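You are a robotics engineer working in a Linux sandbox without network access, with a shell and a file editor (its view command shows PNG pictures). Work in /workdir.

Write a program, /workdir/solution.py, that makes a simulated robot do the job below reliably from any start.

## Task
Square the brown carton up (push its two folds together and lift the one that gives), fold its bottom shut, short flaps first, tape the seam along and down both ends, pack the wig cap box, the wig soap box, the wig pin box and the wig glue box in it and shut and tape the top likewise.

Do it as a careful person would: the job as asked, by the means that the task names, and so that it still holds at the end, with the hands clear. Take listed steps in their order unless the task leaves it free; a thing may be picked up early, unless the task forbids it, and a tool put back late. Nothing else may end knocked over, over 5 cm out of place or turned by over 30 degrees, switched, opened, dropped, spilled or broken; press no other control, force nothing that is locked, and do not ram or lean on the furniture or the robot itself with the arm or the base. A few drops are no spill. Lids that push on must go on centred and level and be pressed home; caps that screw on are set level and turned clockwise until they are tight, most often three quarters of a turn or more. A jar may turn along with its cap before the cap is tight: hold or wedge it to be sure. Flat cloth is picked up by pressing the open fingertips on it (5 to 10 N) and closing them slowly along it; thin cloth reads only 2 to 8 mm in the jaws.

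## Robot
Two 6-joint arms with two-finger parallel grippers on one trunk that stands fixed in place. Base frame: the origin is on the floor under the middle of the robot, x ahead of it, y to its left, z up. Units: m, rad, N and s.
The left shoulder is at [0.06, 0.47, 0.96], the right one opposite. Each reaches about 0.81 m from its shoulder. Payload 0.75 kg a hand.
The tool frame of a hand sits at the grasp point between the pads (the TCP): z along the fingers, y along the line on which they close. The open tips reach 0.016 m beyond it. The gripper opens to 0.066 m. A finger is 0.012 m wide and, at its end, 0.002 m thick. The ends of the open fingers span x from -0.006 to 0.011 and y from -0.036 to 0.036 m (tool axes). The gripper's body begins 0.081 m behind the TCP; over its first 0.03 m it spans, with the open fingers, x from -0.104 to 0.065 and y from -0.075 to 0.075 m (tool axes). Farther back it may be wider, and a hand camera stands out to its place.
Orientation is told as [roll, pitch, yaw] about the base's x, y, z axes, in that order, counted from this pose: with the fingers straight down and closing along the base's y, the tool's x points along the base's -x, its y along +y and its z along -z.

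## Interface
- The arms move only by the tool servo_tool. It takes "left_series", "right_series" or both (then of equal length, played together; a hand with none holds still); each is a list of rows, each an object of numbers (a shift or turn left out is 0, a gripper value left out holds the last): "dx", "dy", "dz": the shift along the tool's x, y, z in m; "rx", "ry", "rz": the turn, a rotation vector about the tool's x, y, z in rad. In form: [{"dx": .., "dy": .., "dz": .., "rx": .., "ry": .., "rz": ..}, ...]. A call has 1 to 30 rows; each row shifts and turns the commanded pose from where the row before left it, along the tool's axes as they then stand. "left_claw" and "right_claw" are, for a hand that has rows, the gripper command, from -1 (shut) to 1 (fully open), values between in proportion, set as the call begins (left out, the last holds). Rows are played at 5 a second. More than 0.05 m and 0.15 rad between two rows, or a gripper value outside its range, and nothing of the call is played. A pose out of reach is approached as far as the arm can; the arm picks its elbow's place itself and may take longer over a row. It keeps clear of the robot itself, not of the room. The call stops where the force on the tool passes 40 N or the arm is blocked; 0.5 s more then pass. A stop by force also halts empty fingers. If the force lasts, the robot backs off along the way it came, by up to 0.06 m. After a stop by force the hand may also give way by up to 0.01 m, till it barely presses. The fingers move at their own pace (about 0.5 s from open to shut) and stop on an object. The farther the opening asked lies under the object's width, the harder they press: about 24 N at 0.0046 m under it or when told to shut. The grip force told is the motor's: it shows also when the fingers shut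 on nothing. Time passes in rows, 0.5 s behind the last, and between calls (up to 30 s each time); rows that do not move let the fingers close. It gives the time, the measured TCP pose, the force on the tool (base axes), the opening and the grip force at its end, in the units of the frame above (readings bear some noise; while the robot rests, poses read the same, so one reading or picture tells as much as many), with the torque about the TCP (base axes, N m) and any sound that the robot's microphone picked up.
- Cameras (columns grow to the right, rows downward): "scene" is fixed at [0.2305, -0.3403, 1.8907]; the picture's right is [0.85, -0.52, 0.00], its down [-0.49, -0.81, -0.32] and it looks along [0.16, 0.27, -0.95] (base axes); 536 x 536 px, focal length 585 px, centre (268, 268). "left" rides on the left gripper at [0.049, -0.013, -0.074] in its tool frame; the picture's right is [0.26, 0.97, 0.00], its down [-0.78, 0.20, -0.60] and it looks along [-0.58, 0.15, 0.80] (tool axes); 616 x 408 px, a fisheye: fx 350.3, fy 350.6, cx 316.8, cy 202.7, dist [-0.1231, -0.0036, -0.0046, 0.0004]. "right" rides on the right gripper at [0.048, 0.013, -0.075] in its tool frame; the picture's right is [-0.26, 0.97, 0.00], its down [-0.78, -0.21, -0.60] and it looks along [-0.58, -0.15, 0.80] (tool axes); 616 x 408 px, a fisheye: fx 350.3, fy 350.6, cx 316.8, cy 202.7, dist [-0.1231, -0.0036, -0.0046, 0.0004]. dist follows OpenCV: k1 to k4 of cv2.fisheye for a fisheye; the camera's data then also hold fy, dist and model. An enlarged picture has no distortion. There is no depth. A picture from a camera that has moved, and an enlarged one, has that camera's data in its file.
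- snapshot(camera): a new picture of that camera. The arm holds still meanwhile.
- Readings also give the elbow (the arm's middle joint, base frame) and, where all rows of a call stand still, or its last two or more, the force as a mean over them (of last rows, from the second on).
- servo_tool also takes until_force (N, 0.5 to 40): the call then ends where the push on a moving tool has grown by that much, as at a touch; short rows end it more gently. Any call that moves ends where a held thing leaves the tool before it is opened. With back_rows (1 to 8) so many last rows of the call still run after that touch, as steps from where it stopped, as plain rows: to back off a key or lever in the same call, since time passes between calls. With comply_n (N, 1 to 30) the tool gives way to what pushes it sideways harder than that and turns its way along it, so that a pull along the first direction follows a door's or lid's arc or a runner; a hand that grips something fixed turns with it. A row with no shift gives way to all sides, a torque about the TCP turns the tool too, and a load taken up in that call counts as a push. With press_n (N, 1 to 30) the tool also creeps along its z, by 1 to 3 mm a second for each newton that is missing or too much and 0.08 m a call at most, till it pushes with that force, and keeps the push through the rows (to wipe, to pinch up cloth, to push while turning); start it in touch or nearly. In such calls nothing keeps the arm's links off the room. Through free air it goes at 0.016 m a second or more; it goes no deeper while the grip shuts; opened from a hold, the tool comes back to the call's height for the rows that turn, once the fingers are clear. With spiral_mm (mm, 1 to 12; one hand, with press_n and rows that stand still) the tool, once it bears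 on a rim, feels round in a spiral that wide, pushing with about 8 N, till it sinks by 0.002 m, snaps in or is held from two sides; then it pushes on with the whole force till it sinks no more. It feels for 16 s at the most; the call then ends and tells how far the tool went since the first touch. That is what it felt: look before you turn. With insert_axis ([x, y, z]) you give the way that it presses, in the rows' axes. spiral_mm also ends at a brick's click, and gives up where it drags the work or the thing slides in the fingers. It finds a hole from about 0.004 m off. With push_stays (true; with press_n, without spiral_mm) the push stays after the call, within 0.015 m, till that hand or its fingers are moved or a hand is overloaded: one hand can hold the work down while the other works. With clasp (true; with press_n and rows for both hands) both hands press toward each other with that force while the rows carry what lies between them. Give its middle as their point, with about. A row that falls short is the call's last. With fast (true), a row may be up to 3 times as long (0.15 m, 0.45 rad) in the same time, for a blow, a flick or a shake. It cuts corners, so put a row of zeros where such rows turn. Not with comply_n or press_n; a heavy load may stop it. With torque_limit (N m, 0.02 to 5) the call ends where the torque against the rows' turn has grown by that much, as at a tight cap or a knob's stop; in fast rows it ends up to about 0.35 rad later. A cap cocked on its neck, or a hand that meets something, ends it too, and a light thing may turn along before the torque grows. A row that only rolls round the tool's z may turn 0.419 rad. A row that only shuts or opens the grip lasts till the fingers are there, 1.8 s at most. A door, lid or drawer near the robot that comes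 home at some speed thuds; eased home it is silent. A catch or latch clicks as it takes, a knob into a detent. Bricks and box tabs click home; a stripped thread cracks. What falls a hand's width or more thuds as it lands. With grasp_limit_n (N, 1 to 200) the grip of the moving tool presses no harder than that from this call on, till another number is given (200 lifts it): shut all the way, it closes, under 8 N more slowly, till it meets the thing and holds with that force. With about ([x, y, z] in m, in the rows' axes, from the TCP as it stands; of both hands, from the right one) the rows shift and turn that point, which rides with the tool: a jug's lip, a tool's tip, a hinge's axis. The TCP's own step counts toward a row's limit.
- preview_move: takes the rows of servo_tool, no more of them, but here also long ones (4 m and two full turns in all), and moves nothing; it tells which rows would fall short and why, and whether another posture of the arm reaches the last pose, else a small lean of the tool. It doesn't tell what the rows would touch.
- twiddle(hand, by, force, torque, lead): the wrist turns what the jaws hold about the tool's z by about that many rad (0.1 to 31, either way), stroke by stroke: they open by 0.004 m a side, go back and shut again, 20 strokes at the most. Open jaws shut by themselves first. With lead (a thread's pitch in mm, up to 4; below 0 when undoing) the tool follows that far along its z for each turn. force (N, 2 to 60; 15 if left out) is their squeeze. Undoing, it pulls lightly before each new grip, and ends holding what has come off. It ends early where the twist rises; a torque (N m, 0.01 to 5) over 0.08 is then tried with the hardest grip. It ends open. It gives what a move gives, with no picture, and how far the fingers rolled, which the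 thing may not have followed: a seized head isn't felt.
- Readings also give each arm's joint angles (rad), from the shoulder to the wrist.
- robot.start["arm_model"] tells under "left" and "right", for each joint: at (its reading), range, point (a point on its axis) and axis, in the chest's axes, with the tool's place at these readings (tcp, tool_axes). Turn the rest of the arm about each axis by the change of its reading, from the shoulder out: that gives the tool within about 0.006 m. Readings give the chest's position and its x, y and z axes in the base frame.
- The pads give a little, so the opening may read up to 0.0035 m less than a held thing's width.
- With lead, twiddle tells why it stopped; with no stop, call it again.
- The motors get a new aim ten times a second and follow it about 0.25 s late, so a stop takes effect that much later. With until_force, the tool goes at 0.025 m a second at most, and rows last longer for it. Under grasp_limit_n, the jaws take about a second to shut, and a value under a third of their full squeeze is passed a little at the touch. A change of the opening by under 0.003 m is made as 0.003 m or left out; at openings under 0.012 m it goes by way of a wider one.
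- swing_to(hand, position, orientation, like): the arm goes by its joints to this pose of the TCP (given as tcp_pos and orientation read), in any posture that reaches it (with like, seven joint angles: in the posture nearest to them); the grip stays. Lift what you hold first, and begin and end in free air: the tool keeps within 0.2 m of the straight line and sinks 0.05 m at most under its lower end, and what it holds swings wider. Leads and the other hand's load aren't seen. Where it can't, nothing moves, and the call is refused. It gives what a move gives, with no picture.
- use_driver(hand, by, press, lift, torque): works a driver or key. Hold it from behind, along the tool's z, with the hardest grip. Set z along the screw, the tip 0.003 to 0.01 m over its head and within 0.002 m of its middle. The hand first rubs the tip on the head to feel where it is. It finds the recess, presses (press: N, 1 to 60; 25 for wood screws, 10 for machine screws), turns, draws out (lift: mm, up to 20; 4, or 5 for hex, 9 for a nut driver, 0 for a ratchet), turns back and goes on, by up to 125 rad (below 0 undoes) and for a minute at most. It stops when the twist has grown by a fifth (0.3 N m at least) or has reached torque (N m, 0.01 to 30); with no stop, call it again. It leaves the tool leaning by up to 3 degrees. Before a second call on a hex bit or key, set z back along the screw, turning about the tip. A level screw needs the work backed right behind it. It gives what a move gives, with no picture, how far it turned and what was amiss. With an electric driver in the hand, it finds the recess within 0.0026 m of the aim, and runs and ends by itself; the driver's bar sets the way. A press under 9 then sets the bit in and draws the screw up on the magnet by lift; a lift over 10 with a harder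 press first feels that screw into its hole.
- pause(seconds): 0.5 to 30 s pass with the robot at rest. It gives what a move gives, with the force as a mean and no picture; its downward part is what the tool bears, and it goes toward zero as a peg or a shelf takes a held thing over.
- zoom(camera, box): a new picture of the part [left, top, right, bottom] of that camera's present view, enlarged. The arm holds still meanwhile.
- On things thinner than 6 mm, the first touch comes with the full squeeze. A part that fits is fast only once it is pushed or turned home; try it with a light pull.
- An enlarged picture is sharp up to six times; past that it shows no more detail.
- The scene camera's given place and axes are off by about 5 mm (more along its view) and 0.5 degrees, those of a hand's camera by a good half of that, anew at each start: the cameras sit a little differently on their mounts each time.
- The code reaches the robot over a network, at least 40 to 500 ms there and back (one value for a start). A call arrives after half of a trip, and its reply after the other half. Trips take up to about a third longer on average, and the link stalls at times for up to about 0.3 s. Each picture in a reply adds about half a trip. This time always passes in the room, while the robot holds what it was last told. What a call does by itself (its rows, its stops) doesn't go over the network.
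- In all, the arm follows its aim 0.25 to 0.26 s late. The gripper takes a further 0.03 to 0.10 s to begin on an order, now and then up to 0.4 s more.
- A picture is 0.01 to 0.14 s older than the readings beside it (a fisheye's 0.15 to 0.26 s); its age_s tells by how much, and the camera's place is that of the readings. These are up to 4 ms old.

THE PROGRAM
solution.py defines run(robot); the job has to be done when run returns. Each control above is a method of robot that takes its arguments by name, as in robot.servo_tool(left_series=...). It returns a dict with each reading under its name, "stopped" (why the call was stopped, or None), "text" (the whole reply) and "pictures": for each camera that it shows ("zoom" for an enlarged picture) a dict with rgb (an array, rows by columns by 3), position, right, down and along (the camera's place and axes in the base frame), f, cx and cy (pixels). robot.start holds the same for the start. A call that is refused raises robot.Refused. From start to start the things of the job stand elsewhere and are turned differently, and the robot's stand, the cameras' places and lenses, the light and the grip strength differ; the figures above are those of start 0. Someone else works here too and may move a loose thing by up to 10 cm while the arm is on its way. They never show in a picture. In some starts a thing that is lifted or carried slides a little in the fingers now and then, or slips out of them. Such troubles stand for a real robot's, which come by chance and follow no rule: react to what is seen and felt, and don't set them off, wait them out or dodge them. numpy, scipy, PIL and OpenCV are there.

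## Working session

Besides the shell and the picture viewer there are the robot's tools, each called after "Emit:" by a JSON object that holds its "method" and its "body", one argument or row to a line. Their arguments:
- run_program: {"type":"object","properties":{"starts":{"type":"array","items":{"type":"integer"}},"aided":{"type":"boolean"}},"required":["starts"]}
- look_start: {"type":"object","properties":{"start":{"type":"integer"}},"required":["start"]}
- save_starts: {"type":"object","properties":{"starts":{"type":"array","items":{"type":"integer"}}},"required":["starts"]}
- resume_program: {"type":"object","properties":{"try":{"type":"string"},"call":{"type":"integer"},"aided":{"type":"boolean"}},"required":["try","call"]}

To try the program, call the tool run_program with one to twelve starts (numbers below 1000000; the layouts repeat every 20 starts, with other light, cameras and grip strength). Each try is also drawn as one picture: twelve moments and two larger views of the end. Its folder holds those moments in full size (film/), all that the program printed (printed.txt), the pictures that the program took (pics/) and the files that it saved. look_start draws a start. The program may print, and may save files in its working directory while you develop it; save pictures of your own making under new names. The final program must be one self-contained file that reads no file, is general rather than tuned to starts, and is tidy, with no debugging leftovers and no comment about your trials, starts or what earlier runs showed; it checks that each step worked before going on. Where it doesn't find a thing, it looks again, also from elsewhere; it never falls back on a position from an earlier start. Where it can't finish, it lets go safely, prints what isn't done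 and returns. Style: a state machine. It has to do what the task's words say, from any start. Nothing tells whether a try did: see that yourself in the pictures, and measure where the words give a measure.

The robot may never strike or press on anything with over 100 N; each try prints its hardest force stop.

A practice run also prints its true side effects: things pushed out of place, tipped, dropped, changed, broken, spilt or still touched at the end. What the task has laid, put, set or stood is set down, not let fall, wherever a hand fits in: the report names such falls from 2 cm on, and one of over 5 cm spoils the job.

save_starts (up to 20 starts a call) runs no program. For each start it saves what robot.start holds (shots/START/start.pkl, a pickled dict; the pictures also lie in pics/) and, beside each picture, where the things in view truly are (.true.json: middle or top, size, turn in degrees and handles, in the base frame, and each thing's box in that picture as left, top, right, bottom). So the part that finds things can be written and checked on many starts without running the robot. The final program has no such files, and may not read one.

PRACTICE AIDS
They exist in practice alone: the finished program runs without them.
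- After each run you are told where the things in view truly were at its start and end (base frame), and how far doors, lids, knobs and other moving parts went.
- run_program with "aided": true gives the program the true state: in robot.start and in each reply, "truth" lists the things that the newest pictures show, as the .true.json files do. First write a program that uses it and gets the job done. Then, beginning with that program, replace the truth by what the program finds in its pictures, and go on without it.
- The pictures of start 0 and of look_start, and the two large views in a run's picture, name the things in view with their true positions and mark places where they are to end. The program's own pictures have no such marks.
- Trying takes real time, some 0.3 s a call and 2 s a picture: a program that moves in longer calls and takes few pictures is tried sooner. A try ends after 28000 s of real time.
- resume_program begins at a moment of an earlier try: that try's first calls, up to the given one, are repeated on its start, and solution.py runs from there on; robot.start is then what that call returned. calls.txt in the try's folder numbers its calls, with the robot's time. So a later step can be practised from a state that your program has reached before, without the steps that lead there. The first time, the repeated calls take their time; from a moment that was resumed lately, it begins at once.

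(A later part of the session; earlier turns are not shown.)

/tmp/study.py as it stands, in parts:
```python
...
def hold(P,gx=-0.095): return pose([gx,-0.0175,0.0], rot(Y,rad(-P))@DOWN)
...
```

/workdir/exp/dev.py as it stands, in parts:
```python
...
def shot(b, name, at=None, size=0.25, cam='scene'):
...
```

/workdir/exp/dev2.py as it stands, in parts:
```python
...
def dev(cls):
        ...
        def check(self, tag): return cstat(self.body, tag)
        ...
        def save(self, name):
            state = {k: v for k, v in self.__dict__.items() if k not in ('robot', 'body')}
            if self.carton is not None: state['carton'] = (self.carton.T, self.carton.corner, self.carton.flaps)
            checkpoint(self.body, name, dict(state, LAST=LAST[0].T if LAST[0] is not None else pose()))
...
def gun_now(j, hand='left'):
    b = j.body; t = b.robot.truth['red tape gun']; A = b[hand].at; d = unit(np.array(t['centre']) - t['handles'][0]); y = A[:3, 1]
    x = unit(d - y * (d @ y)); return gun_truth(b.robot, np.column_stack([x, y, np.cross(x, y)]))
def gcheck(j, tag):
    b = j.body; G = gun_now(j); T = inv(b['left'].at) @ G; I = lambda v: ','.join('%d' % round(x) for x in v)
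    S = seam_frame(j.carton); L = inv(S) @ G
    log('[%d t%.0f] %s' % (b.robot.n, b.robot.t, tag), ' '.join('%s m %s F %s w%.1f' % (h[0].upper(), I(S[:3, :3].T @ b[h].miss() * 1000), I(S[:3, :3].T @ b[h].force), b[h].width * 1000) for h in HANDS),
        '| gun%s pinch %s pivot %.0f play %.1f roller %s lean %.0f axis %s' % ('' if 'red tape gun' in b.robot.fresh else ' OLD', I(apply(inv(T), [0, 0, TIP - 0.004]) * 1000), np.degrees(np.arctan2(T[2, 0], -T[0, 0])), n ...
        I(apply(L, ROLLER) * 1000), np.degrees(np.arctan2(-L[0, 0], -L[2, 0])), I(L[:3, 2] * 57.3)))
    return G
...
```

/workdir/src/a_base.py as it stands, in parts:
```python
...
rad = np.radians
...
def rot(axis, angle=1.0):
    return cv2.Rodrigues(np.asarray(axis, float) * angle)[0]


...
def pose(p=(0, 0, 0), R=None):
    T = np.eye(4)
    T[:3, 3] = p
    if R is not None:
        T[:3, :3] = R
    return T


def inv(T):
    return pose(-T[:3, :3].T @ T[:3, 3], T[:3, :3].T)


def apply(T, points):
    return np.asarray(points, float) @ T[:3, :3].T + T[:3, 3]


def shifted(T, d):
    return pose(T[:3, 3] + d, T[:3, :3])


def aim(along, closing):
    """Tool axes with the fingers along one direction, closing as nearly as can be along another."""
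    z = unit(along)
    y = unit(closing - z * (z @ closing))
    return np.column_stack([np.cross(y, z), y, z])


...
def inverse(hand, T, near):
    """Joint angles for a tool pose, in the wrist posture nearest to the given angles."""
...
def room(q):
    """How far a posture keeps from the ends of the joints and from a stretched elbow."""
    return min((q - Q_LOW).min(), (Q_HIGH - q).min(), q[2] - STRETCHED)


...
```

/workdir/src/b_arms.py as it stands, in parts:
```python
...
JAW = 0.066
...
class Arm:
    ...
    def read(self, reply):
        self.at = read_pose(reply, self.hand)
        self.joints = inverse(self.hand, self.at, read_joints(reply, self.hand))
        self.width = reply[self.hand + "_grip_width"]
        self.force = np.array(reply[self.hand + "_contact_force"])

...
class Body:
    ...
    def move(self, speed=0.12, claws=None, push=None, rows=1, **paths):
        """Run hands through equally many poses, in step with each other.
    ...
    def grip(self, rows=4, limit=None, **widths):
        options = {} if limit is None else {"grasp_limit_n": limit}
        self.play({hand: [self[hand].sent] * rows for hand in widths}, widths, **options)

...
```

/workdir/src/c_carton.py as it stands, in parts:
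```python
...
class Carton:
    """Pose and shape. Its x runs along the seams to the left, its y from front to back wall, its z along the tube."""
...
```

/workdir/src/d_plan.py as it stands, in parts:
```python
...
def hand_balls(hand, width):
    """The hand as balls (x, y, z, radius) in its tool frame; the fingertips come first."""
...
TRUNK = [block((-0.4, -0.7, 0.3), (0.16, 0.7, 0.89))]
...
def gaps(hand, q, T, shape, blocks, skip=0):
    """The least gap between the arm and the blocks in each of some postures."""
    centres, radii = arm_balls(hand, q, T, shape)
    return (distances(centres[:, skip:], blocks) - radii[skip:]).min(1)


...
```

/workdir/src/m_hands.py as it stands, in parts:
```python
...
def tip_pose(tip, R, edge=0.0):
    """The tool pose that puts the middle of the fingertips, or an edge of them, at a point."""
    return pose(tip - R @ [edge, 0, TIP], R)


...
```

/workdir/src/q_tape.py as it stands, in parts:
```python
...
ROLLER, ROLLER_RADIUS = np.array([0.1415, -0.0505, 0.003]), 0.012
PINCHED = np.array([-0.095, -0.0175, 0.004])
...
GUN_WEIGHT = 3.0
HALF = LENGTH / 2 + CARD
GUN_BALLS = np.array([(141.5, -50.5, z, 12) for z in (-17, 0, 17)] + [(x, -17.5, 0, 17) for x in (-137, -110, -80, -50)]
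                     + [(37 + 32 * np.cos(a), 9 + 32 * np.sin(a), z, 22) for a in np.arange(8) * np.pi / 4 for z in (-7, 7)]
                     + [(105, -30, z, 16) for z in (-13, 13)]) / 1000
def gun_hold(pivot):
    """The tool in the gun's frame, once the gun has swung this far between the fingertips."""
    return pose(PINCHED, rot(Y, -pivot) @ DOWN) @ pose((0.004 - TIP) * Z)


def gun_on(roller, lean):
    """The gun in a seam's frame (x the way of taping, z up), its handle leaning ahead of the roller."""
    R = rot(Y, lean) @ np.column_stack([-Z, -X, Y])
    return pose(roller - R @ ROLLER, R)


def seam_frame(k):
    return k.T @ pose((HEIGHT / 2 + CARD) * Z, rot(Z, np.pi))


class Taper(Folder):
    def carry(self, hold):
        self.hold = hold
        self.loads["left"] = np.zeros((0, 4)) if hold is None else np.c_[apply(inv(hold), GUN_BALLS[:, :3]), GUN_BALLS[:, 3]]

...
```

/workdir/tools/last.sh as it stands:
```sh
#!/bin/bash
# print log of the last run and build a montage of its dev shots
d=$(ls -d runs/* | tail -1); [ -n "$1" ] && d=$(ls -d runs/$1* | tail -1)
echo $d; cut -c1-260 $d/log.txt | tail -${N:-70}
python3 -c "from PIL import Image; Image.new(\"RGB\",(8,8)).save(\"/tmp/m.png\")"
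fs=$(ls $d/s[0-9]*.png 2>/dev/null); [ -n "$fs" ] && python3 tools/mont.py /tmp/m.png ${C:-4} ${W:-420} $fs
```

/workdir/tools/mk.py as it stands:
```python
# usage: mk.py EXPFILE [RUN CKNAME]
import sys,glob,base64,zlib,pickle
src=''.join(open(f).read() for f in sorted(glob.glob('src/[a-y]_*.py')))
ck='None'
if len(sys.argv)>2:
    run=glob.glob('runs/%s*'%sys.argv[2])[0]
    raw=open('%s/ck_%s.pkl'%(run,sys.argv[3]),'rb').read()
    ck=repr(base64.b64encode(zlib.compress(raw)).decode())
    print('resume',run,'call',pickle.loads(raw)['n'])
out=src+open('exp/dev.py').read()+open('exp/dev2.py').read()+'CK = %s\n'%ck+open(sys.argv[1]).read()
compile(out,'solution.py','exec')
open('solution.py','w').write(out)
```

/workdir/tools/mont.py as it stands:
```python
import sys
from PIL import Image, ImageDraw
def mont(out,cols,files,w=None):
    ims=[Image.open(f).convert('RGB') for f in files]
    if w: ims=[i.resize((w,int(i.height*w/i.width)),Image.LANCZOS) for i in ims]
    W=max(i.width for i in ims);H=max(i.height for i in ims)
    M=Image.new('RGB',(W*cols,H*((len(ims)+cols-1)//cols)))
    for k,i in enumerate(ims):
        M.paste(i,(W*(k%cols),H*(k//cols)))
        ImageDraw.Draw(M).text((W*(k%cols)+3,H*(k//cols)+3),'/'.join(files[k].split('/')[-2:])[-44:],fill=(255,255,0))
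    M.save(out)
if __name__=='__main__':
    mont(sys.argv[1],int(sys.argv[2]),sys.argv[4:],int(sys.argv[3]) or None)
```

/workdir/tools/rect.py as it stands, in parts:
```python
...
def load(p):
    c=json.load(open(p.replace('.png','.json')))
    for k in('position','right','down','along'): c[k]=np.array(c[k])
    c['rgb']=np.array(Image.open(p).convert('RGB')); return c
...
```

View /tmp/m.png

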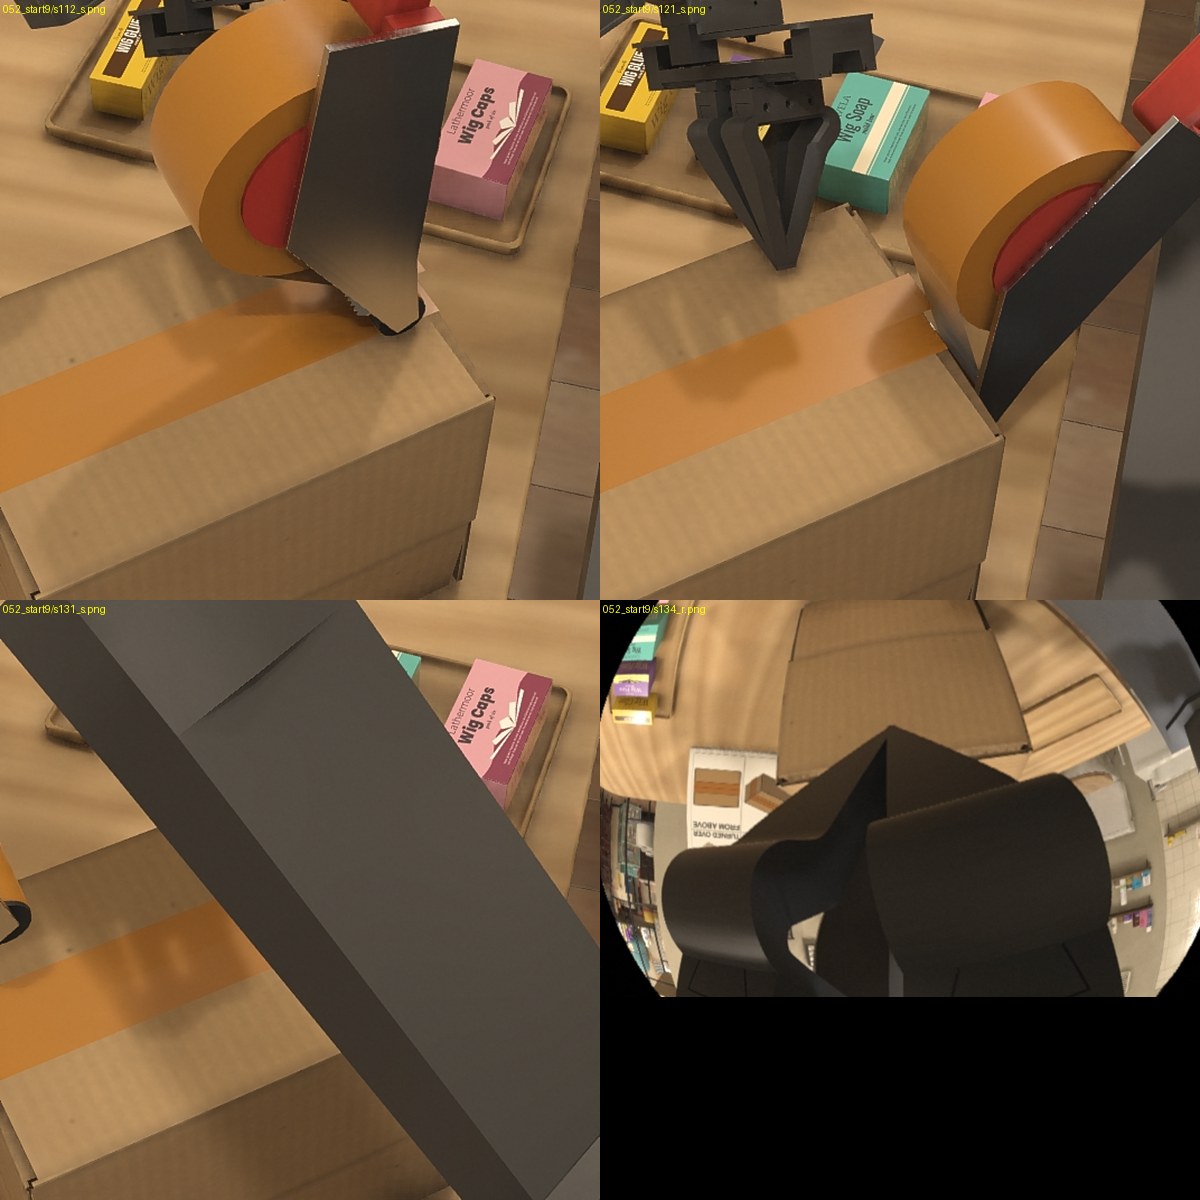

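```bash
cd /workdir
cat > exp/t6.py <<'EOF'
def run(robot):
    j = dev(Taper)(robot); b = j.body; r = j.robot
    S = seam_frame(j.carton); t, n = S[:3, 0], S[:3, 1]; E = HALF + ROLLER_RADIUS; W = GUN_WEIGHT * Z
    r.snapshot(camera='scene')
    dy = -0.006
    P = lambda s, z, lean=0: S @ gun_on(np.array([s, dy, z]), rad(lean)) @ j.hold
    def go(s, z, lean, Ft, Fz, sp=0.05):
        b.move(sp, left=P(s, z, lean), push=dict(left=W + Ft * t - Fz * Z), rows=2); j.gcheck('%d,%d,%d F%g,%g' % (s * 1000, z * 1000, lean, Ft, Fz))
    def look(tag, at=-0.1):
        shot(b, 's', S[:3, 3] + at * t, 0.14); r.snapshot(camera='scene'); j.check('')
    go(0.112, 0.015, 20, 0, 3, 0.08); go(0.124, 0.018, 36, 0, 1, 0.08); go(0.128, 0.014, 56, 0, 0, 0.08)
    go(0.12, 0.008, 56, -2, 0); go(0.112, 0.0, 56, -5, 0); go(0.11, -0.01, 56, -6, 0); go(0.11, -0.02, 56, -6, 0); go(0.11, -0.03, 56, -6, 0); go(0.11, -0.04, 56, -6, 0)
    look('end', 0.1)
    j.save('wall')
    go(0.112, -0.04, 44, -5, 0); go(0.118, -0.04, 32, -5, 0); go(0.124, -0.04, 20, -5, 0)
    go(0.16, -0.04, 20, 0, 0); go(0.18, 0.0, 10, 0, 0, 0.1); go(0.18, 0.03, 10, 0, 0, 0.1);  go(0.18, 0.06, 10, 0, 0, 0.1); go(0.16, 0.09, 5, 0, 0, 0.1); go(0.12, 0.12, 0, 0, 0, 0.1)
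    b.move(0.08, right=shifted(b['right'].goal, 0.06 * Z), push=dict(right=0 * Z)); j.check('right off')
    b.move(0.15, left=P(-0.1, 0.1, 0))
    j.save('taped')
    V = S @ tip_pose(np.array([0.2, 0.0, 0.03]), rot(Y, rad(35)) @ aim(-Z, -Y))
    b.move(right=V, claws=dict(right=JAW)); shot(b, 'r', cam='right'); j.check('')
EOF
python3 tools/mk.py exp/t6.py 052 corner
```

```text
resume runs/052_start9 call 113
```

Emit:
{"method": "resume_program", "body": {
  "try": "052_start9",
  "call": 113,
  "aided": true
}}

```text
start 9: the program crashed; ended at 198 s after 3 calls; force stops 0; side effects: pc gun is still touched; carton back bottom is still touched; picture: runs/053_start9/film.png
truly, at the start (base frame, m): brown carton middle [0.4, 0.165, 0.742], turned -90.0 degrees; wig cap box middle [0.278, -0.202, 0.761], turned -97.0 degrees; brown carton inside top [0.355, 0.165, 0.818], turned -90.0 degrees; wig soap box middle [0.364, -0.209, 0.76], turned -95.0 degrees; wig pin box middle [0.446, -0.216, 0.758], turned -94.0 degrees; wig glue box middle [0.517, -0.222, 0.759], turned -92.0 degrees; brown carton left bottom flap middle [0.315, 0.2, 0.748], turned to 0.0 degrees (shut 90.0, open 0.0); brown carton front bottom flap middle [0.311, 0.165, 0.742], turned to 0.0 degrees (shut 90.0, open 0.0); brown carton left wall middle [0.4, 0.2, 0.748], turned to 2.0 degrees (shut 90.0, open 0.0); brown carton back bottom flap middle [0.311, 0.015, 0.751], turned to 0.0 degrees (shut 90.0, open 0.0); order tray middle [0.398, -0.212, 0.745], turned -95.0 degrees; brown carton back wall middle [0.4, 0.015, 0.751], turned to 178.0 degrees (shut 90.0, open 0.0); brown carton left top flap middle [0.485, 0.2, 0.748], turned to 0.0 degrees (shut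 90.0, open 0.0); brown carton front top flap middle [0.489, 0.165, 0.742], turned to 0.0 degrees (shut 90.0, open 0.0); brown carton back top flap middle [0.489, 0.015, 0.751], turned to 0.0 degrees (shut 90.0, open 0.0); red tape gun middle [0.401, 0.418, 0.773], turned -4.0 degrees
truly, at the end (base frame, m): brown carton middle [0.316, 0.183, 0.866], turned -138.0 degrees; wig cap box middle [0.278, -0.202, 0.761], turned -97.0 degrees; brown carton inside top [0.368, 0.127, 0.911], turned -138.0 degrees; wig soap box middle [0.364, -0.209, 0.76], turned -95.0 degrees; wig pin box middle [0.446, -0.216, 0.758], turned -94.0 degrees; wig glue box middle [0.517, -0.222, 0.759], turned -92.0 degrees; brown carton right bottom flap middle [0.311, 0.074, 0.91], turned to 94.5 degrees (shut 90.0, open 0.0); brown carton back bottom flap middle [0.389, 0.093, 0.917], turned to 90.1 degrees (shut 90.0, open 0.0); brown carton back wall middle [0.414, 0.065, 0.866], turned to 92.6 degrees (shut 90.0, open 0.0); brown carton right wall middle [0.282, 0.049, 0.866], turned to 87.4 degrees (shut 90.0, open 0.0); brown carton front bottom flap middle [0.342, 0.155, 0.917], turned to 90.4 degrees (shut 90.0, open 0.0); red tape gun middle [0.236, 0.019, 1.074], turned 42.0 degrees; brown carton left bottom flap middle [0.419, 0.175, 0.911], turned to 92.6 degrees (shut 90.0, open 0.0); brown carton back top flap middle [0.416, 0.063, 0.778], turned to -3.5 degrees (shut 90.0, open 0.0); brown carton right top flap middle [0.282, 0.049, 0.781], turned to -0.0 degrees (shut 90.0, open 0.0); brown carton left wall middle [0.449, 0.199, 0.866], turned to 87.4 degrees (shut 90.0, open 0.0)
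truly, parts that move: brown carton left bottom flap turns from 90 (shut) to 0 (open) degrees: 0 at the start, 0 to 92.6 on the way, 92.6 at the end; brown carton front bottom flap turns from 90 (shut) to 0 (open) degrees: 0 at the start, 0 to 90.4 on the way, 90.4 at the end; brown carton left wall turns from 90 (shut) to 0 (open) degrees: 2 at the start, 2 to 87.4 on the way, 87.4 at the end; brown carton back bottom flap turns from 90 (shut) to 0 (open) degrees: 0 at the start, 0 to 90.1 on the way, 90.1 at the end; brown carton back wall turns from 90 (shut) to 0 (open) degrees: 178 at the start, 92.5 to 178 on the way, 92.6 at the end; brown carton left top flap turns from 90 (shut) to 0 (open) degrees: 0 at the start, 0 to 0 on the way, 0 at the end; brown carton front top flap turns from 90 (shut) to 0 (open) degrees: 0 at the start, 0 to 6.3 on the way, 6.3 at the end; brown carton back top flap turns from 90 (shut) to 0 (open) degrees: 0 at the start, -3.5 to 0 on the way, -3.5 at the end
Traceback (most recent call last):
  File "solution.py", line 992, in run
    go(0.112, 0.015, 20, 0, 3, 0.08); go(0.124, 0.018, 36, 0, 1, 0.08); go(0.128, 0.014, 56, 0, 0, 0.08)
                                                                        ~~^^^^^^^^^^^^^^^^^^^^^^^^^^^^^^
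  File "solution.py", line 989, in go
    b.move(sp, left=P(s, z, lean), push=dict(left=W + Ft * t - Fz * Z), rows=2); j.gcheck('%d,%d,%d F%g,%g' % (s * 1000, z * 1000, lean, Ft, Fz))
    ~~~~~~^^^^^^^^^^^^^^^^^^^^^^^^^^^^^^^^^^^^^^^^^^^^^^^^^^^^^^^^^^^^^^^^^^^^^
  File "solution.py", line 271, in move
    raise Trouble("the %s arm can't go through %s %s" % (hand, T[:3, 3].round(2), q.round(2)))
<run_path>.Trouble: the left arm can't go through [ 0.13 -0.09  1.1 ] [-1.78  0.9   0.39  1.19  1.82 -0.11]
```

```bash
cd /workdir; N=70 C=2 W=600 tools/last.sh
```

```text
runs/053_start9
[115 t196] 112,15,20 F0,3 L m -1,0,0 F -11,-14,-13 w21.7 R m 0,-3,5 F -4,1,25 w0.0 | gun pinch -106,-16,13 pivot 129 play -3.6 roller 109,-5,11 lean 20 axis 1,57,0
[116 t198] 124,18,36 F0,1 L m 0,0,0 F -20,-17,-19 w21.7 R m 0,-3,5 F -3,1,26 w0.0 | gun pinch -108,-16,13 pivot 130 play -4.1 roller 127,-9,9 lean 35 axis 1,57,-1
```

View /tmp/m.png

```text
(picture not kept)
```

```bash
cd /workdir; sed -i 's/go(0.128, 0.014, 56, 0, 0, 0.08)/go(0.126, 0.012, 48, 0, 0, 0.08)/; s/, 56, -/, 50, -/g' exp/t6.py; python3 tools/mk.py exp/t6.py 052 corner
```

```text
resume runs/052_start9 call 113
```

Emit:
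{"method": "resume_program", "body": {
  "try": "052_start9",
  "call": 113,
  "aided": true
}}

```text
start 9: the program ran to its end; ended at 226 s after 25 calls; force stops 0; side effects: pc gun is still touched; picture: runs/054_start9/film.png
truly, at the start (base frame, m): brown carton middle [0.4, 0.165, 0.742], turned -90.0 degrees; wig cap box middle [0.278, -0.202, 0.761], turned -97.0 degrees; brown carton inside top [0.355, 0.165, 0.818], turned -90.0 degrees; wig soap box middle [0.364, -0.209, 0.76], turned -95.0 degrees; wig pin box middle [0.446, -0.216, 0.758], turned -94.0 degrees; wig glue box middle [0.517, -0.222, 0.759], turned -92.0 degrees; brown carton left bottom flap middle [0.315, 0.2, 0.748], turned to 0.0 degrees (shut 90.0, open 0.0); brown carton front bottom flap middle [0.311, 0.165, 0.742], turned to 0.0 degrees (shut 90.0, open 0.0); brown carton left wall middle [0.4, 0.2, 0.748], turned to 2.0 degrees (shut 90.0, open 0.0); brown carton back bottom flap middle [0.311, 0.015, 0.751], turned to 0.0 degrees (shut 90.0, open 0.0); order tray middle [0.398, -0.212, 0.745], turned -95.0 degrees; brown carton back wall middle [0.4, 0.015, 0.751], turned to 178.0 degrees (shut 90.0, open 0.0); brown carton left top flap middle [0.485, 0.2, 0.748], turned to 0.0 degrees (shut 90.0, open 0.0); brown carton front top flap middle [0.489, 0.165, 0.742], turned to 0.0 degrees (shut 90.0, open 0.0); brown carton back top flap middle [0.489, 0.015, 0.751], turned to 0.0 degrees (shut 90.0, open 0.0); red tape gun middle [0.401, 0.418, 0.773], turned -4.0 degrees
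truly, at the end (base frame, m): brown carton middle [0.32, 0.179, 0.866], turned -138.0 degrees; wig cap box middle [0.278, -0.202, 0.761], turned -97.0 degrees; brown carton inside top [0.371, 0.122, 0.911], turned -138.0 degrees; wig soap box middle [0.364, -0.209, 0.76], turned -95.0 degrees; wig pin box middle [0.446, -0.216, 0.758], turned -94.0 degrees; wig glue box middle [0.517, -0.222, 0.759], turned -92.0 degrees; brown carton right wall middle [0.286, 0.045, 0.866], turned to 87.5 degrees (shut 90.0, open 0.0); red tape gun middle [0.473, 0.22, 1.162], turned -68.0 degrees; brown carton right bottom flap middle [0.315, 0.069, 0.91], turned to 94.5 degrees (shut 90.0, open 0.0); brown carton right top flap middle [0.286, 0.045, 0.782], turned to -0.0 degrees (shut 90.0, open 0.0); brown carton back bottom flap middle [0.392, 0.089, 0.917], turned to 90.2 degrees (shut 90.0, open 0.0); brown carton front bottom flap middle [0.345, 0.151, 0.917], turned to 90.3 degrees (shut 90.0, open 0.0); brown carton back wall middle [0.418, 0.061, 0.866], turned to 92.5 degrees (shut 90.0, open 0.0); brown carton left bottom flap middle [0.423, 0.17, 0.912], turned to 92.6 degrees (shut 90.0, open 0.0); brown carton front top flap middle [0.32, 0.178, 0.778], turned to 1.4 degrees (shut 90.0, open 0.0); brown carton back top flap middle [0.418, 0.061, 0.778], turned to 0.5 degrees (shut 90.0, open 0.0)
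truly, parts that move: brown carton left bottom flap turns from 90 (shut) to 0 (open) degrees: 0 at the start, 0 to 92.6 on the way, 92.6 at the end; brown carton front bottom flap turns from 90 (shut) to 0 (open) degrees: 0 at the start, 0 to 90.4 on the way, 90.3 at the end; brown carton left wall turns from 90 (shut) to 0 (open) degrees: 2 at the start, 2 to 87.5 on the way, 87.5 at the end; brown carton back bottom flap turns from 90 (shut) to 0 (open) degrees: 0 at the start, 0 to 90.2 on the way, 90.2 at the end; brown carton back wall turns from 90 (shut) to 0 (open) degrees: 178 at the start, 92.5 to 178 on the way, 92.5 at the end; brown carton left top flap turns from 90 (shut) to 0 (open) degrees: 0 at the start, 0 to 0 on the way, 0 at the end; brown carton front top flap turns from 90 (shut) to 0 (open) degrees: 0 at the start, 0 to 1.4 on the way, 1.4 at the end; brown carton back top flap turns from 90 (shut) to 0 (open) degrees: 0 at the start, -3.5 to 0.5 on the way, 0.5 at the end
```

```bash
cd /workdir; N=70 C=2 W=600 tools/last.sh
```

```text
runs/054_start9
[115 t196] 112,15,20 F0,3 L m -1,1,0 F -11,-15,-13 w21.7 R m 0,-3,5 F -4,1,25 w0.0 | gun pinch -106,-16,14 pivot 130 play -3.4 roller 109,-5,11 lean 20 axis 1,57,0
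[116 t198] 124,18,36 F0,1 L m 0,-1,0 F -20,-17,-19 w21.7 R m 0,-3,5 F -3,1,26 w0.0 | gun pinch -108,-16,13 pivot 130 play -4.3 roller 126,-8,9 lean 35 axis 2,57,-1
[117 t200] 126,12,48 F0,0 L m -1,0,3 F -24,-19,-17 w21.7 R m 0,-3,5 F -2,1,25 w0.0 | gun pinch -109,-16,12 pivot 130 play -4.3 roller 127,-5,4 lean 46 axis 1,57,-1
[118 t201] 120,8,50 F-2,0 L m 2,0,4 F 13,8,7 w21.7 R m 0,-3,5 F -1,1,25 w0.0 | gun pinch -109,-15,12 pivot 130 play -4.5 roller 123,-3,0 lean 48 axis 2,57,-1
[119 t202] 112,0,50 F-5,0 L m -5,0,6 F 29,20,5 w22.6 R m 0,-3,5 F -1,1,25 w0.0 | gun pinch -110,-16,13 pivot 128 play -9.1 roller 126,0,-21 lean 43 axis 2,57,0
[120 t203] 110,-10,50 F-6,0 L m -5,1,7 F 29,20,4 w22.6 R m 0,-3,5 F -1,0,24 w0.0 | gun pinch -110,-15,12 pivot 128 play -9.1 roller 126,2,-32 lean 42 axis 3,57,0
[121 t204] 110,-20,50 F-6,0 L m -6,2,7 F 27,18,3 w22.6 R m 0,-3,5 F 0,2,25 w0.0 | gun pinch -110,-15,13 pivot 128 play -8.9 roller 125,3,-42 lean 42 axis 3,57,0
[122 t205] 110,-30,50 F-6,0 L m -6,2,7 F 27,18,1 w22.6 R m 0,-3,5 F 0,1,24 w0.0 | gun pinch -111,-16,14 pivot 127 play -9.4 roller 125,2,-53 lean 42 axis 3,57,0
[123 t206] 110,-40,50 F-6,0 L m -7,2,7 F 26,17,1 w22.6 R m 0,-3,5 F -1,0,25 w0.0 | gun pinch -111,-16,13 pivot 128 play -9.6 roller 126,1,-63 lean 42 axis 2,57,0
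[125 t206]  L 159,-60,1074 m 6,3,7 F -7,-30,1 w23 R 363,32,941 m -2,2,5 F 1,0,25 w0
     carton 365,124,866 ex az42 el-0 ez 0,0,-100 corner 87.5 bottom 90,93,90,94 top 6,0,-3,0 (err 1 n9)
== checkpoint wall 125
  .. call 126 servo_tool ['heard: snap']
[126 t209] 112,-40,44 F-5,0 L m -6,1,4 F 22,17,1 w22.6 R m 0,-3,5 F 0,0,24 w0.0 | gun pinch -110,-17,13 pivot 128 play -9.7 roller 128,1,-61 lean 37 axis 3,57,0
[127 t210] 118,-40,32 F-5,0 L m -7,1,6 F 18,16,4 w22.6 R m 0,-3,5 F 1,1,25 w0.0 | gun pinch -110,-17,14 pivot 128 play -9.5 roller 134,1,-53 lean 25 axis 2,57,1
[128 t212] 124,-40,20 F-5,0 L m -8,2,7 F 14,17,5 w22.6 R m 0,-3,5 F 3,2,24 w0.0 | gun pinch -108,-18,15 pivot 127 play -10.0 roller 143,4,-44 lean 13 axis 3,57,2
[129 t214] 160,-40,20 F0,0 L m -1,-1,1 F -14,-15,-14 w22.6 R m 0,-3,5 F 2,1,25 w0.0 | gun pinch -107,-17,14 pivot 128 play -9.1 roller 182,-2,-49 lean 14 axis 5,57,1
[130 t215] 180,0,10 F0,0 L m 1,-1,1 F 1,0,-14 w22.3 R m 0,-3,5 F 3,1,24 w0.0 | gun pinch -106,-17,14 pivot 127 play -8.2 roller 201,-1,-4 lean 5 axis 6,57,2
[131 t216] 180,30,10 F0,0 L m 0,-2,1 F -11,-18,-20 w22.3 R m 0,-3,5 F 3,1,23 w0.0 | gun pinch -107,-17,14 pivot 127 play -8.2 roller 201,3,26 lean 5 axis 2,57,3
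[132 t217] 180,60,10 F0,0 L m -1,-1,2 F -13,-19,-23 w22.3 R m 0,-3,5 F 2,0,24 w0.0 | gun pinch -106,-17,14 pivot 127 play -7.8 roller 199,3,56 lean 5 axis 3,57,3
[133 t218] 160,90,5 F0,0 L m 1,-2,0 F 1,1,-14 w22.0 R m 0,-3,5 F 3,1,24 w0.0 | gun pinch -105,-16,13 pivot 127 play -7.4 roller 178,1,87 lean 1 axis 5,57,3
[134 t220] 120,120,0 F0,0 L m 1,0,-3 F 0,-3,-13 w21.7 R m 0,-3,5 F 3,1,24 w0.0 | gun pinch -103,-17,13 pivot 126 play -5.5 roller 130,10,117 lean -2 axis 0,57,4
[135 t222] right off L 297,67,1290 m -1,0,-2 F -1,0,-8 w22 R 367,29,996 m 2,-2,0 F -2,-1,-9 w0
     carton 369,120,866 ex az42 el-0 ez 0,0,-100 corner 87.5 bottom 90,93,90,94 top 6,0,0,0 (err 1 n9)
== checkpoint taped 136
[138 t226]  L 460,215,1274 m -1,0,2 F -13,6,-19 w22 R 212,-16,964 m 1,1,1 F 4,18,-2 w66
     carton 369,120,866 ex az42 el-0 ez 0,0,-100 corner 87.5 bottom 90,93,90,94 top 1,0,0,0 (err 1 n9)
```

View /tmp/m.png

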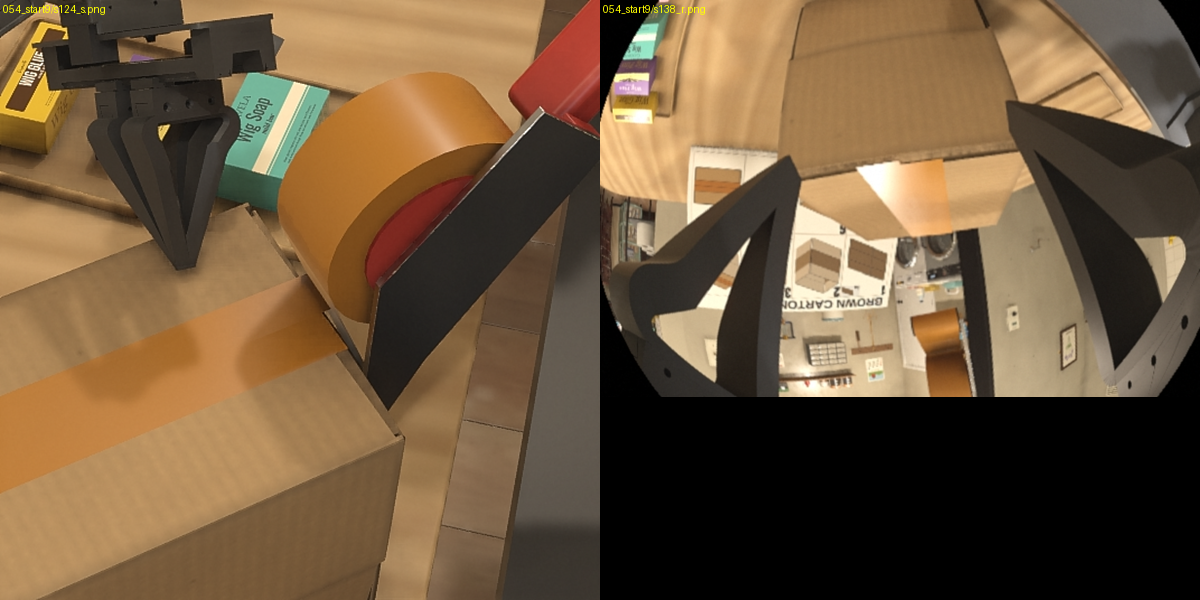

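```bash
cd /workdir
cat > exp/t7.py <<'EOF'
def run(robot):
    j = dev(Taper)(robot); b = j.body; r = j.robot
    S = seam_frame(j.carton); t, n = S[:3, 0], S[:3, 1]; E = HALF + ROLLER_RADIUS; W = GUN_WEIGHT * Z
    r.snapshot(camera='scene')
    dy = -0.004
    P = lambda s, z, lean=0: S @ gun_on(np.array([s, dy, z]), rad(lean)) @ j.hold
    def go(s, z, lean, Ft, Fz, sp=0.05):
        b.move(sp, left=P(s, z, lean), push=dict(left=W + Ft * t - Fz * Z), rows=2); j.gcheck('%d,%d,%d F%g,%g' % (s * 1000, z * 1000, lean, Ft, Fz))
        return 'rip' in str(b.reply.get('heard'))
    def look(tag, at=-0.1):
        shot(b, 's', S[:3, 3] + at * t, 0.14); r.snapshot(camera='scene'); j.check('')
    go(0.1, 0.03, 0, 0, 0)
    b.grip(rows=4, limit=10, left=0.0)
    j.carry(gun_hold(rad(158))); go(0.1, 0.03, 0, 0, 0, 0.08)
    b.grip(rows=4, limit=200, left=0.0); j.gcheck('regrip')
    G = gun_now(j); T = inv(G) @ b['left'].at
    j.carry(pose(apply(T, [0, 0, 0.012]), gun_hold(np.arctan2(inv(T)[2, 0], -inv(T)[0, 0]))[:3, :3]) @ pose(-0.012 * Z))
    j.hold[1, 3] = PINCHED[1]
    j.save('piv')
    for lean in (56, 68, 80, 92):
        go(0.135, 0.022, lean, 0, 0, 0.1)
        got = False
        for s, z, F in ((0.124, 0.018, -1), (0.116, 0.014, -4), (0.114, 0.008, -5), (0.114, 0.002, -5), (0.114, -0.006, -5), (0.114, -0.016, -5), (0.114, -0.03, -5), (0.114, -0.04, -5)):
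            got |= go(s, z, lean, F, 0)
        if got: break
        go(0.135, -0.03, lean, 0, 0)
    look('end', 0.1)
    j.save('wall')
    go(0.112, -0.04, 44, -5, 0, 0.1); go(0.118, -0.04, 32, -5, 0)
    go(0.16, -0.04, 20, 0, 0); go(0.18, 0.03, 10, 0, 0, 0.1); go(0.12, 0.12, 0, 0, 0, 0.1)
    b.move(0.08, right=shifted(b['right'].goal, 0.06 * Z), push=dict(right=0 * Z)); j.check('right off')
    b.move(0.15, left=P(-0.02, 0.1, 0))
    j.save('taped')
    V = S @ tip_pose(np.array([0.2, 0.0, 0.03]), rot(Y, rad(35)) @ aim(-Z, -Y))
    b.move(right=V, claws=dict(right=JAW)); shot(b, 'r', cam='right'); j.check('')
EOF
cat > /tmp/chk.py <<'EOF'
import glob,pickle
exec(''.join(open(f).read() for f in sorted(glob.glob('src/[a-y]_*.py'))))
np.set_printoptions(precision=2,suppress=True)
ck=pickle.load(open('runs/052_start9/ck_corner.pkl','rb'))
S=seam_frame(Carton(*ck['extra']['carton'])); q0=ck['arms']['left']['q']
for piv in (130,145,158,170):
    q=q0
    for s,z,l in ((.1,.03,0),(.135,.022,30),(.135,.022,56),(.135,.022,68),(.135,.022,80),(.135,.022,92),(.114,-.04,92)):
        T=S@gun_on(np.array([s,0,z]),rad(l))@gun_hold(rad(piv)); q=inverse('left',T,q)
        sh=np.r_[hand_balls('left',.022), np.c_[apply(inv(gun_hold(rad(piv))), GUN_BALLS[:, :3]), GUN_BALLS[:, 3]]]
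        print(piv,l,q,'room %.2f'%room(q),'trunk %.0f'%(1000*gaps('left',q[None],T[None],sh,TRUNK)[0]))
EOF
python3 /tmp/chk.py
```

```text
130 0 [-1.05 -0.04  1.32  0.15  1.18 -0.23] room 0.82 trunk 121
130 30 [-1.6   0.37  0.91  0.81  1.57 -0.44] room 0.41 trunk 94
130 56 [-1.78  0.92  0.32  1.19  1.85 -0.16] room -0.18 trunk 94
130 68 [-1.83  1.11  0.2   1.35  1.88 -0.06] room -0.30 trunk 94
130 80 [-1.85  1.24  0.2   1.48  1.89 -0.02] room -0.30 trunk 62
130 92 [-1.86  1.37  0.2   1.6   1.9   0.03] room -0.30 trunk -2
130 92 [-1.84  1.47  0.2   1.57  1.88 -0.07] room -0.30 trunk -64
145 0 [-1.08 -0.19  1.62  0.29  0.79 -0.35] room 1.12 trunk 121
145 30 [-1.62  0.18  1.32  0.98  1.23 -0.65] room 0.82 trunk 94
145 56 [-1.8   0.56  1.06  1.25  1.48 -0.52] room 0.56 trunk 94
145 68 [-1.84  0.74  0.95  1.36  1.56 -0.44] room 0.45 trunk 94
145 80 [-1.87  0.91  0.87  1.46  1.62 -0.35] room 0.31 trunk 59
145 92 [-1.88  1.06  0.81  1.57  1.66 -0.28] room 0.16 trunk -2
145 92 [-1.86  1.1   0.96  1.56  1.64 -0.46] room 0.12 trunk -64
158 0 [-1.1  -0.27  1.84  0.57  0.47 -0.62] room 1.26 trunk 121
158 30 [-1.63  0.07  1.58  1.23  1.   -0.89] room 1.08 trunk 94
158 56 [-1.8   0.41  1.38  1.42  1.25 -0.72] room 0.81 trunk 94
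158 68 [-1.84  0.57  1.31  1.5   1.33 -0.64] room 0.65 trunk 94
158 80 [-1.87  0.72  1.25  1.57  1.4  -0.56] room 0.50 trunk 55
158 92 [-1.88  0.86  1.21  1.65  1.45 -0.48] room 0.36 trunk -1
158 92 [-1.86  0.94  1.31  1.69  1.45 -0.65] room 0.28 trunk -63
170 0 [-1.11 -0.3   2.01  1.41  0.28 -1.46] room 1.09 trunk 121
170 30 [-1.61  0.01  1.78  1.56  0.85 -1.2 ] room 1.21 trunk 94
170 56 [-1.78  0.32  1.61  1.65  1.08 -0.94] room 0.90 trunk 94
170 68 [-1.82  0.46  1.55  1.7   1.16 -0.83] room 0.76 trunk 94
170 80 [-1.84  0.6   1.5   1.75  1.22 -0.73] room 0.62 trunk 52
170 92 [-1.86  0.73  1.47  1.81  1.27 -0.64] room 0.49 trunk -0
170 92 [-1.83  0.82  1.55  1.87  1.3  -0.81] room 0.40 trunk -62
```

```bash
cd /workdir; sed -i 's/rad(158)/rad(152)/; s/for lean in (56, 68, 80, 92):/for lean in (56, 66, 77):/; s/            got |= go(s, z, lean, F, 0)/            if lean < 70 or z > -0.02: got |= go(s, z, lean, F, 0)/; s/go(0.135, -0.03, lean, 0, 0)/go(0.135, -0.015, lean, 0, 0)/' exp/t7.py; python3 tools/mk.py exp/t7.py 052 corner
```

```text
resume runs/052_start9 call 113
```

Emit:
{"method": "resume_program", "body": {
  "try": "052_start9",
  "call": 113,
  "aided": true
}}

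```text
start 9: the program crashed; ended at 226 s after 25 calls; force stops 0; side effects: pc gun is still touched; carton back bottom is still touched; picture: runs/055_start9/film.png
truly, at the start (base frame, m): brown carton middle [0.4, 0.165, 0.742], turned -90.0 degrees; wig cap box middle [0.278, -0.202, 0.761], turned -97.0 degrees; brown carton inside top [0.355, 0.165, 0.818], turned -90.0 degrees; wig soap box middle [0.364, -0.209, 0.76], turned -95.0 degrees; wig pin box middle [0.446, -0.216, 0.758], turned -94.0 degrees; wig glue box middle [0.517, -0.222, 0.759], turned -92.0 degrees; brown carton left bottom flap middle [0.315, 0.2, 0.748], turned to 0.0 degrees (shut 90.0, open 0.0); brown carton front bottom flap middle [0.311, 0.165, 0.742], turned to 0.0 degrees (shut 90.0, open 0.0); brown carton left wall middle [0.4, 0.2, 0.748], turned to 2.0 degrees (shut 90.0, open 0.0); brown carton back bottom flap middle [0.311, 0.015, 0.751], turned to 0.0 degrees (shut 90.0, open 0.0); order tray middle [0.398, -0.212, 0.745], turned -95.0 degrees; brown carton back wall middle [0.4, 0.015, 0.751], turned to 178.0 degrees (shut 90.0, open 0.0); brown carton left top flap middle [0.485, 0.2, 0.748], turned to 0.0 degrees (shut 90.0, open 0.0); brown carton front top flap middle [0.489, 0.165, 0.742], turned to 0.0 degrees (shut 90.0, open 0.0); brown carton back top flap middle [0.489, 0.015, 0.751], turned to 0.0 degrees (shut 90.0, open 0.0); red tape gun middle [0.401, 0.418, 0.773], turned -4.0 degrees
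truly, at the end (base frame, m): brown carton middle [0.317, 0.183, 0.866], turned -138.0 degrees; wig cap box middle [0.278, -0.202, 0.761], turned -97.0 degrees; brown carton inside top [0.368, 0.126, 0.911], turned -138.0 degrees; wig soap box middle [0.364, -0.209, 0.76], turned -95.0 degrees; wig pin box middle [0.446, -0.216, 0.758], turned -94.0 degrees; wig glue box middle [0.517, -0.222, 0.759], turned -92.0 degrees; brown carton right bottom flap middle [0.312, 0.074, 0.91], turned to 94.5 degrees (shut 90.0, open 0.0); brown carton back bottom flap middle [0.389, 0.093, 0.917], turned to 90.2 degrees (shut 90.0, open 0.0); brown carton back wall middle [0.415, 0.065, 0.866], turned to 92.5 degrees (shut 90.0, open 0.0); brown carton right wall middle [0.283, 0.049, 0.866], turned to 87.5 degrees (shut 90.0, open 0.0); brown carton front bottom flap middle [0.342, 0.155, 0.917], turned to 90.3 degrees (shut 90.0, open 0.0); red tape gun middle [0.18, -0.033, 0.987], turned 44.0 degrees; brown carton left bottom flap middle [0.419, 0.175, 0.911], turned to 92.6 degrees (shut 90.0, open 0.0); brown carton back top flap middle [0.416, 0.063, 0.778], turned to -3.3 degrees (shut 90.0, open 0.0); brown carton right top flap middle [0.282, 0.049, 0.781], turned to -0.0 degrees (shut 90.0, open 0.0); brown carton left wall middle [0.449, 0.199, 0.866], turned to 87.5 degrees (shut 90.0, open 0.0)
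truly, parts that move: brown carton left bottom flap turns from 90 (shut) to 0 (open) degrees: 0 at the start, 0 to 92.6 on the way, 92.6 at the end; brown carton front bottom flap turns from 90 (shut) to 0 (open) degrees: 0 at the start, 0 to 90.4 on the way, 90.3 at the end; brown carton left wall turns from 90 (shut) to 0 (open) degrees: 2 at the start, 2 to 87.5 on the way, 87.5 at the end; brown carton back bottom flap turns from 90 (shut) to 0 (open) degrees: 0 at the start, 0 to 90.2 on the way, 90.2 at the end; brown carton back wall turns from 90 (shut) to 0 (open) degrees: 178 at the start, 92.5 to 178 on the way, 92.5 at the end; brown carton left top flap turns from 90 (shut) to 0 (open) degrees: 0 at the start, 0 to 0 on the way, 0 at the end; brown carton front top flap turns from 90 (shut) to 0 (open) degrees: 0 at the start, 0 to 0 on the way, 0 at the end; brown carton back top flap turns from 90 (shut) to 0 (open) degrees: 0 at the start, -3.5 to 0 on the way, -3.3 at the end
Traceback (most recent call last):
  File "solution.py", line 1002, in run
    go(0.135, 0.022, lean, 0, 0, 0.1)
    ~~^^^^^^^^^^^^^^^^^^^^^^^^^^^^^^^
  File "solution.py", line 989, in go
    b.move(sp, left=P(s, z, lean), push=dict(left=W + Ft * t - Fz * Z), rows=2); j.gcheck('%d,%d,%d F%g,%g' % (s * 1000, z * 1000, lean, Ft, Fz))
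    ~~~~~~^^^^^^^^^^^^^^^^^^^^^^^^^^^^^^^^^^^^^^^^^^^^^^^^^^^^^^^^^^^^^^^^^^^^^
  File "solution.py", line 271, in move
    raise Trouble("the %s arm can't go through %s %s" % (hand, T[:3, 3].round(2), q.round(2)))
<run_path>.Trouble: the left arm can't go through [ 0.09 -0.13  1.03] [-1.86  1.06  0.48  1.43  1.72 -0.17]
```

```bash
cd /workdir; N=70 C=2 W=600 tools/last.sh
```

```text
runs/055_start9
[115 t196] 100,30,0 F0,0 L m 1,0,1 F 2,1,-12 w21.7 R m 0,-3,5 F -5,0,25 w0.0 | gun pinch -103,-15,13 pivot 129 play -3.7 roller 102,-2,29 lean 0 axis 3,57,1
[117 t199] 100,30,0 F0,0 L m -1,1,1 F 3,16,4 w22.0 R m 0,-3,5 F -3,1,25 w0.0 | gun pinch -104,-20,13 pivot 140 play -4.8 roller 118,40,29 lean -5 axis -2,56,12
[118 t201] regrip L m -1,0,0 F 5,15,4 w21.7 R m 0,-3,5 F -2,1,25 w0.0 | gun pinch -103,-20,13 pivot 140 play -4.3 roller 117,41,29 lean -5 axis -5,56,12
== checkpoint piv 118
[119 t204] 135,22,56 F0,0 L m 0,-2,2 F -25,-16,-13 w21.7 R m 0,-3,5 F -1,1,23 w0.0 | gun pinch -112,-16,11 pivot 142 play -4.5 roller 150,-11,-2 lean 50 axis -2,57,0
[120 t205] 124,18,56 F-1,0 L m -1,-1,4 F 28,19,2 w21.7 R m 0,-3,5 F 0,1,25 w0.0 | gun pinch -112,-16,11 pivot 141 play -4.9 roller 137,-10,-4 lean 50 axis -2,57,0
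[121 t206] 116,14,56 F-4,0 L m -5,1,5 F 26,18,0 w21.7 R m 0,-3,5 F 0,1,24 w0.0 | gun pinch -112,-15,11 pivot 141 play -4.6 roller 126,-10,-8 lean 50 axis -3,57,0
[122 t208] 114,8,56 F-5,0 L m -6,2,6 F 26,17,0 w21.7 R m 0,-3,5 F 0,1,24 w0.0 | gun pinch -113,-16,11 pivot 142 play -5.7 roller 126,-10,-17 lean 48 axis -3,57,0
[123 t209] 114,2,56 F-5,0 L m -7,2,6 F 23,15,2 w21.7 R m 0,-3,5 F 1,1,25 w0.0 | gun pinch -113,-16,12 pivot 141 play -5.5 roller 125,-7,-23 lean 48 axis -3,57,1
[124 t210] 114,-6,56 F-5,0 L m -8,1,10 F 17,10,1 w21.7 R m 0,-3,5 F 0,1,25 w0.0 | gun pinch -113,-16,11 pivot 141 play -6.0 roller 127,-7,-29 lean 48 axis -4,57,1
[125 t211] 114,-16,56 F-5,0 L m -9,1,12 F 7,3,2 w21.7 R m 0,-3,5 F 1,1,24 w0.0 | gun pinch -113,-17,12 pivot 141 play -6.2 roller 127,-8,-38 lean 47 axis -4,57,1
[126 t212] 114,-30,56 F-5,0 L m -7,3,6 F 5,2,2 w21.7 R m 0,-3,5 F 2,1,24 w0.0 | gun pinch -113,-17,12 pivot 142 play -6.1 roller 127,-10,-57 lean 48 axis -3,57,0
[127 t213] 114,-40,56 F-5,0 L m -7,3,4 F 6,2,2 w22.0 R m 0,-3,5 F 1,1,24 w0.0 | gun pinch -113,-16,12 pivot 141 play -6.4 roller 127,-9,-69 lean 48 axis -3,57,0
[128 t214] 135,-15,56 F0,0 L m 0,-1,3 F -23,-15,-10 w22.0 R m 0,-3,5 F 2,2,25 w0.0 | gun pinch -113,-16,11 pivot 141 play -6.1 roller 153,-11,-43 lean 48 axis -2,57,0
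[129 t216] 135,22,66 F0,0 L m 0,-2,2 F -27,-16,-10 w22.0 R m 0,-3,5 F 2,1,23 w0.0 | gun pinch -112,-15,10 pivot 141 play -6.5 roller 150,-8,-11 lean 58 axis -2,57,0
[130 t217] 124,18,66 F-1,0 L m -1,-1,5 F 31,19,0 w22.0 R m 0,-3,5 F 2,1,24 w0.0 | gun pinch -113,-15,11 pivot 141 play -6.6 roller 137,-8,-13 lean 58 axis -2,57,0
[131 t218] 116,14,66 F-4,0 L m -5,0,6 F 22,13,-4 w22.0 R m 0,-3,5 F 3,1,24 w0.0 | gun pinch -113,-14,10 pivot 141 play -6.0 roller 126,-10,-17 lean 58 axis -2,57,0
[132 t219] 114,8,66 F-5,0 L m -5,0,6 F 19,10,-5 w22.0 R m 0,-3,5 F 2,1,23 w0.0 | gun pinch -113,-16,11 pivot 141 play -7.1 roller 127,-8,-28 lean 56 axis -3,57,1
[133 t220] 114,2,66 F-5,0 L m -6,2,9 F 19,10,-1 w22.0 R m 0,-3,5 F 2,1,24 w0.0 | gun pinch -114,-15,10 pivot 142 play -6.6 roller 126,-8,-30 lean 56 axis -3,57,1
[134 t221] 114,-6,66 F-5,0 L m -6,3,10 F 8,3,2 w22.0 R m 0,-3,5 F 2,1,24 w0.0 | gun pinch -114,-15,10 pivot 142 play -7.3 roller 127,-8,-39 lean 56 axis -4,57,1
[135 t222] 114,-16,66 F-5,0 L m -6,3,4 F 6,3,2 w22.0 R m 0,-3,5 F 3,2,23 w0.0 | gun pinch -114,-16,12 pivot 142 play -7.6 roller 127,-8,-54 lean 56 axis -3,57,1
[136 t224] 114,-30,66 F-5,0 L m -6,3,3 F 8,3,2 w22.0 R m 0,-3,5 F 2,2,23 w0.0 | gun pinch -114,-16,11 pivot 142 play -7.9 roller 127,-8,-69 lean 56 axis -4,57,1
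[137 t225] 114,-40,66 F-5,0 L m -6,4,4 F 6,2,1 w22.3 R m 0,-3,5 F 2,0,23 w0.0 | gun pinch -114,-15,12 pivot 141 play -7.2 roller 126,-8,-77 lean 56 axis -3,57,1
[138 t226] 135,-15,66 F0,0 L m 0,-1,3 F -27,-15,-7 w22.3 R m 0,-3,5 F 3,2,23 w0.0 | gun pinch -113,-16,10 pivot 141 play -8.1 roller 154,-9,-54 lean 56 axis -2,57,0
```

View /tmp/m.png

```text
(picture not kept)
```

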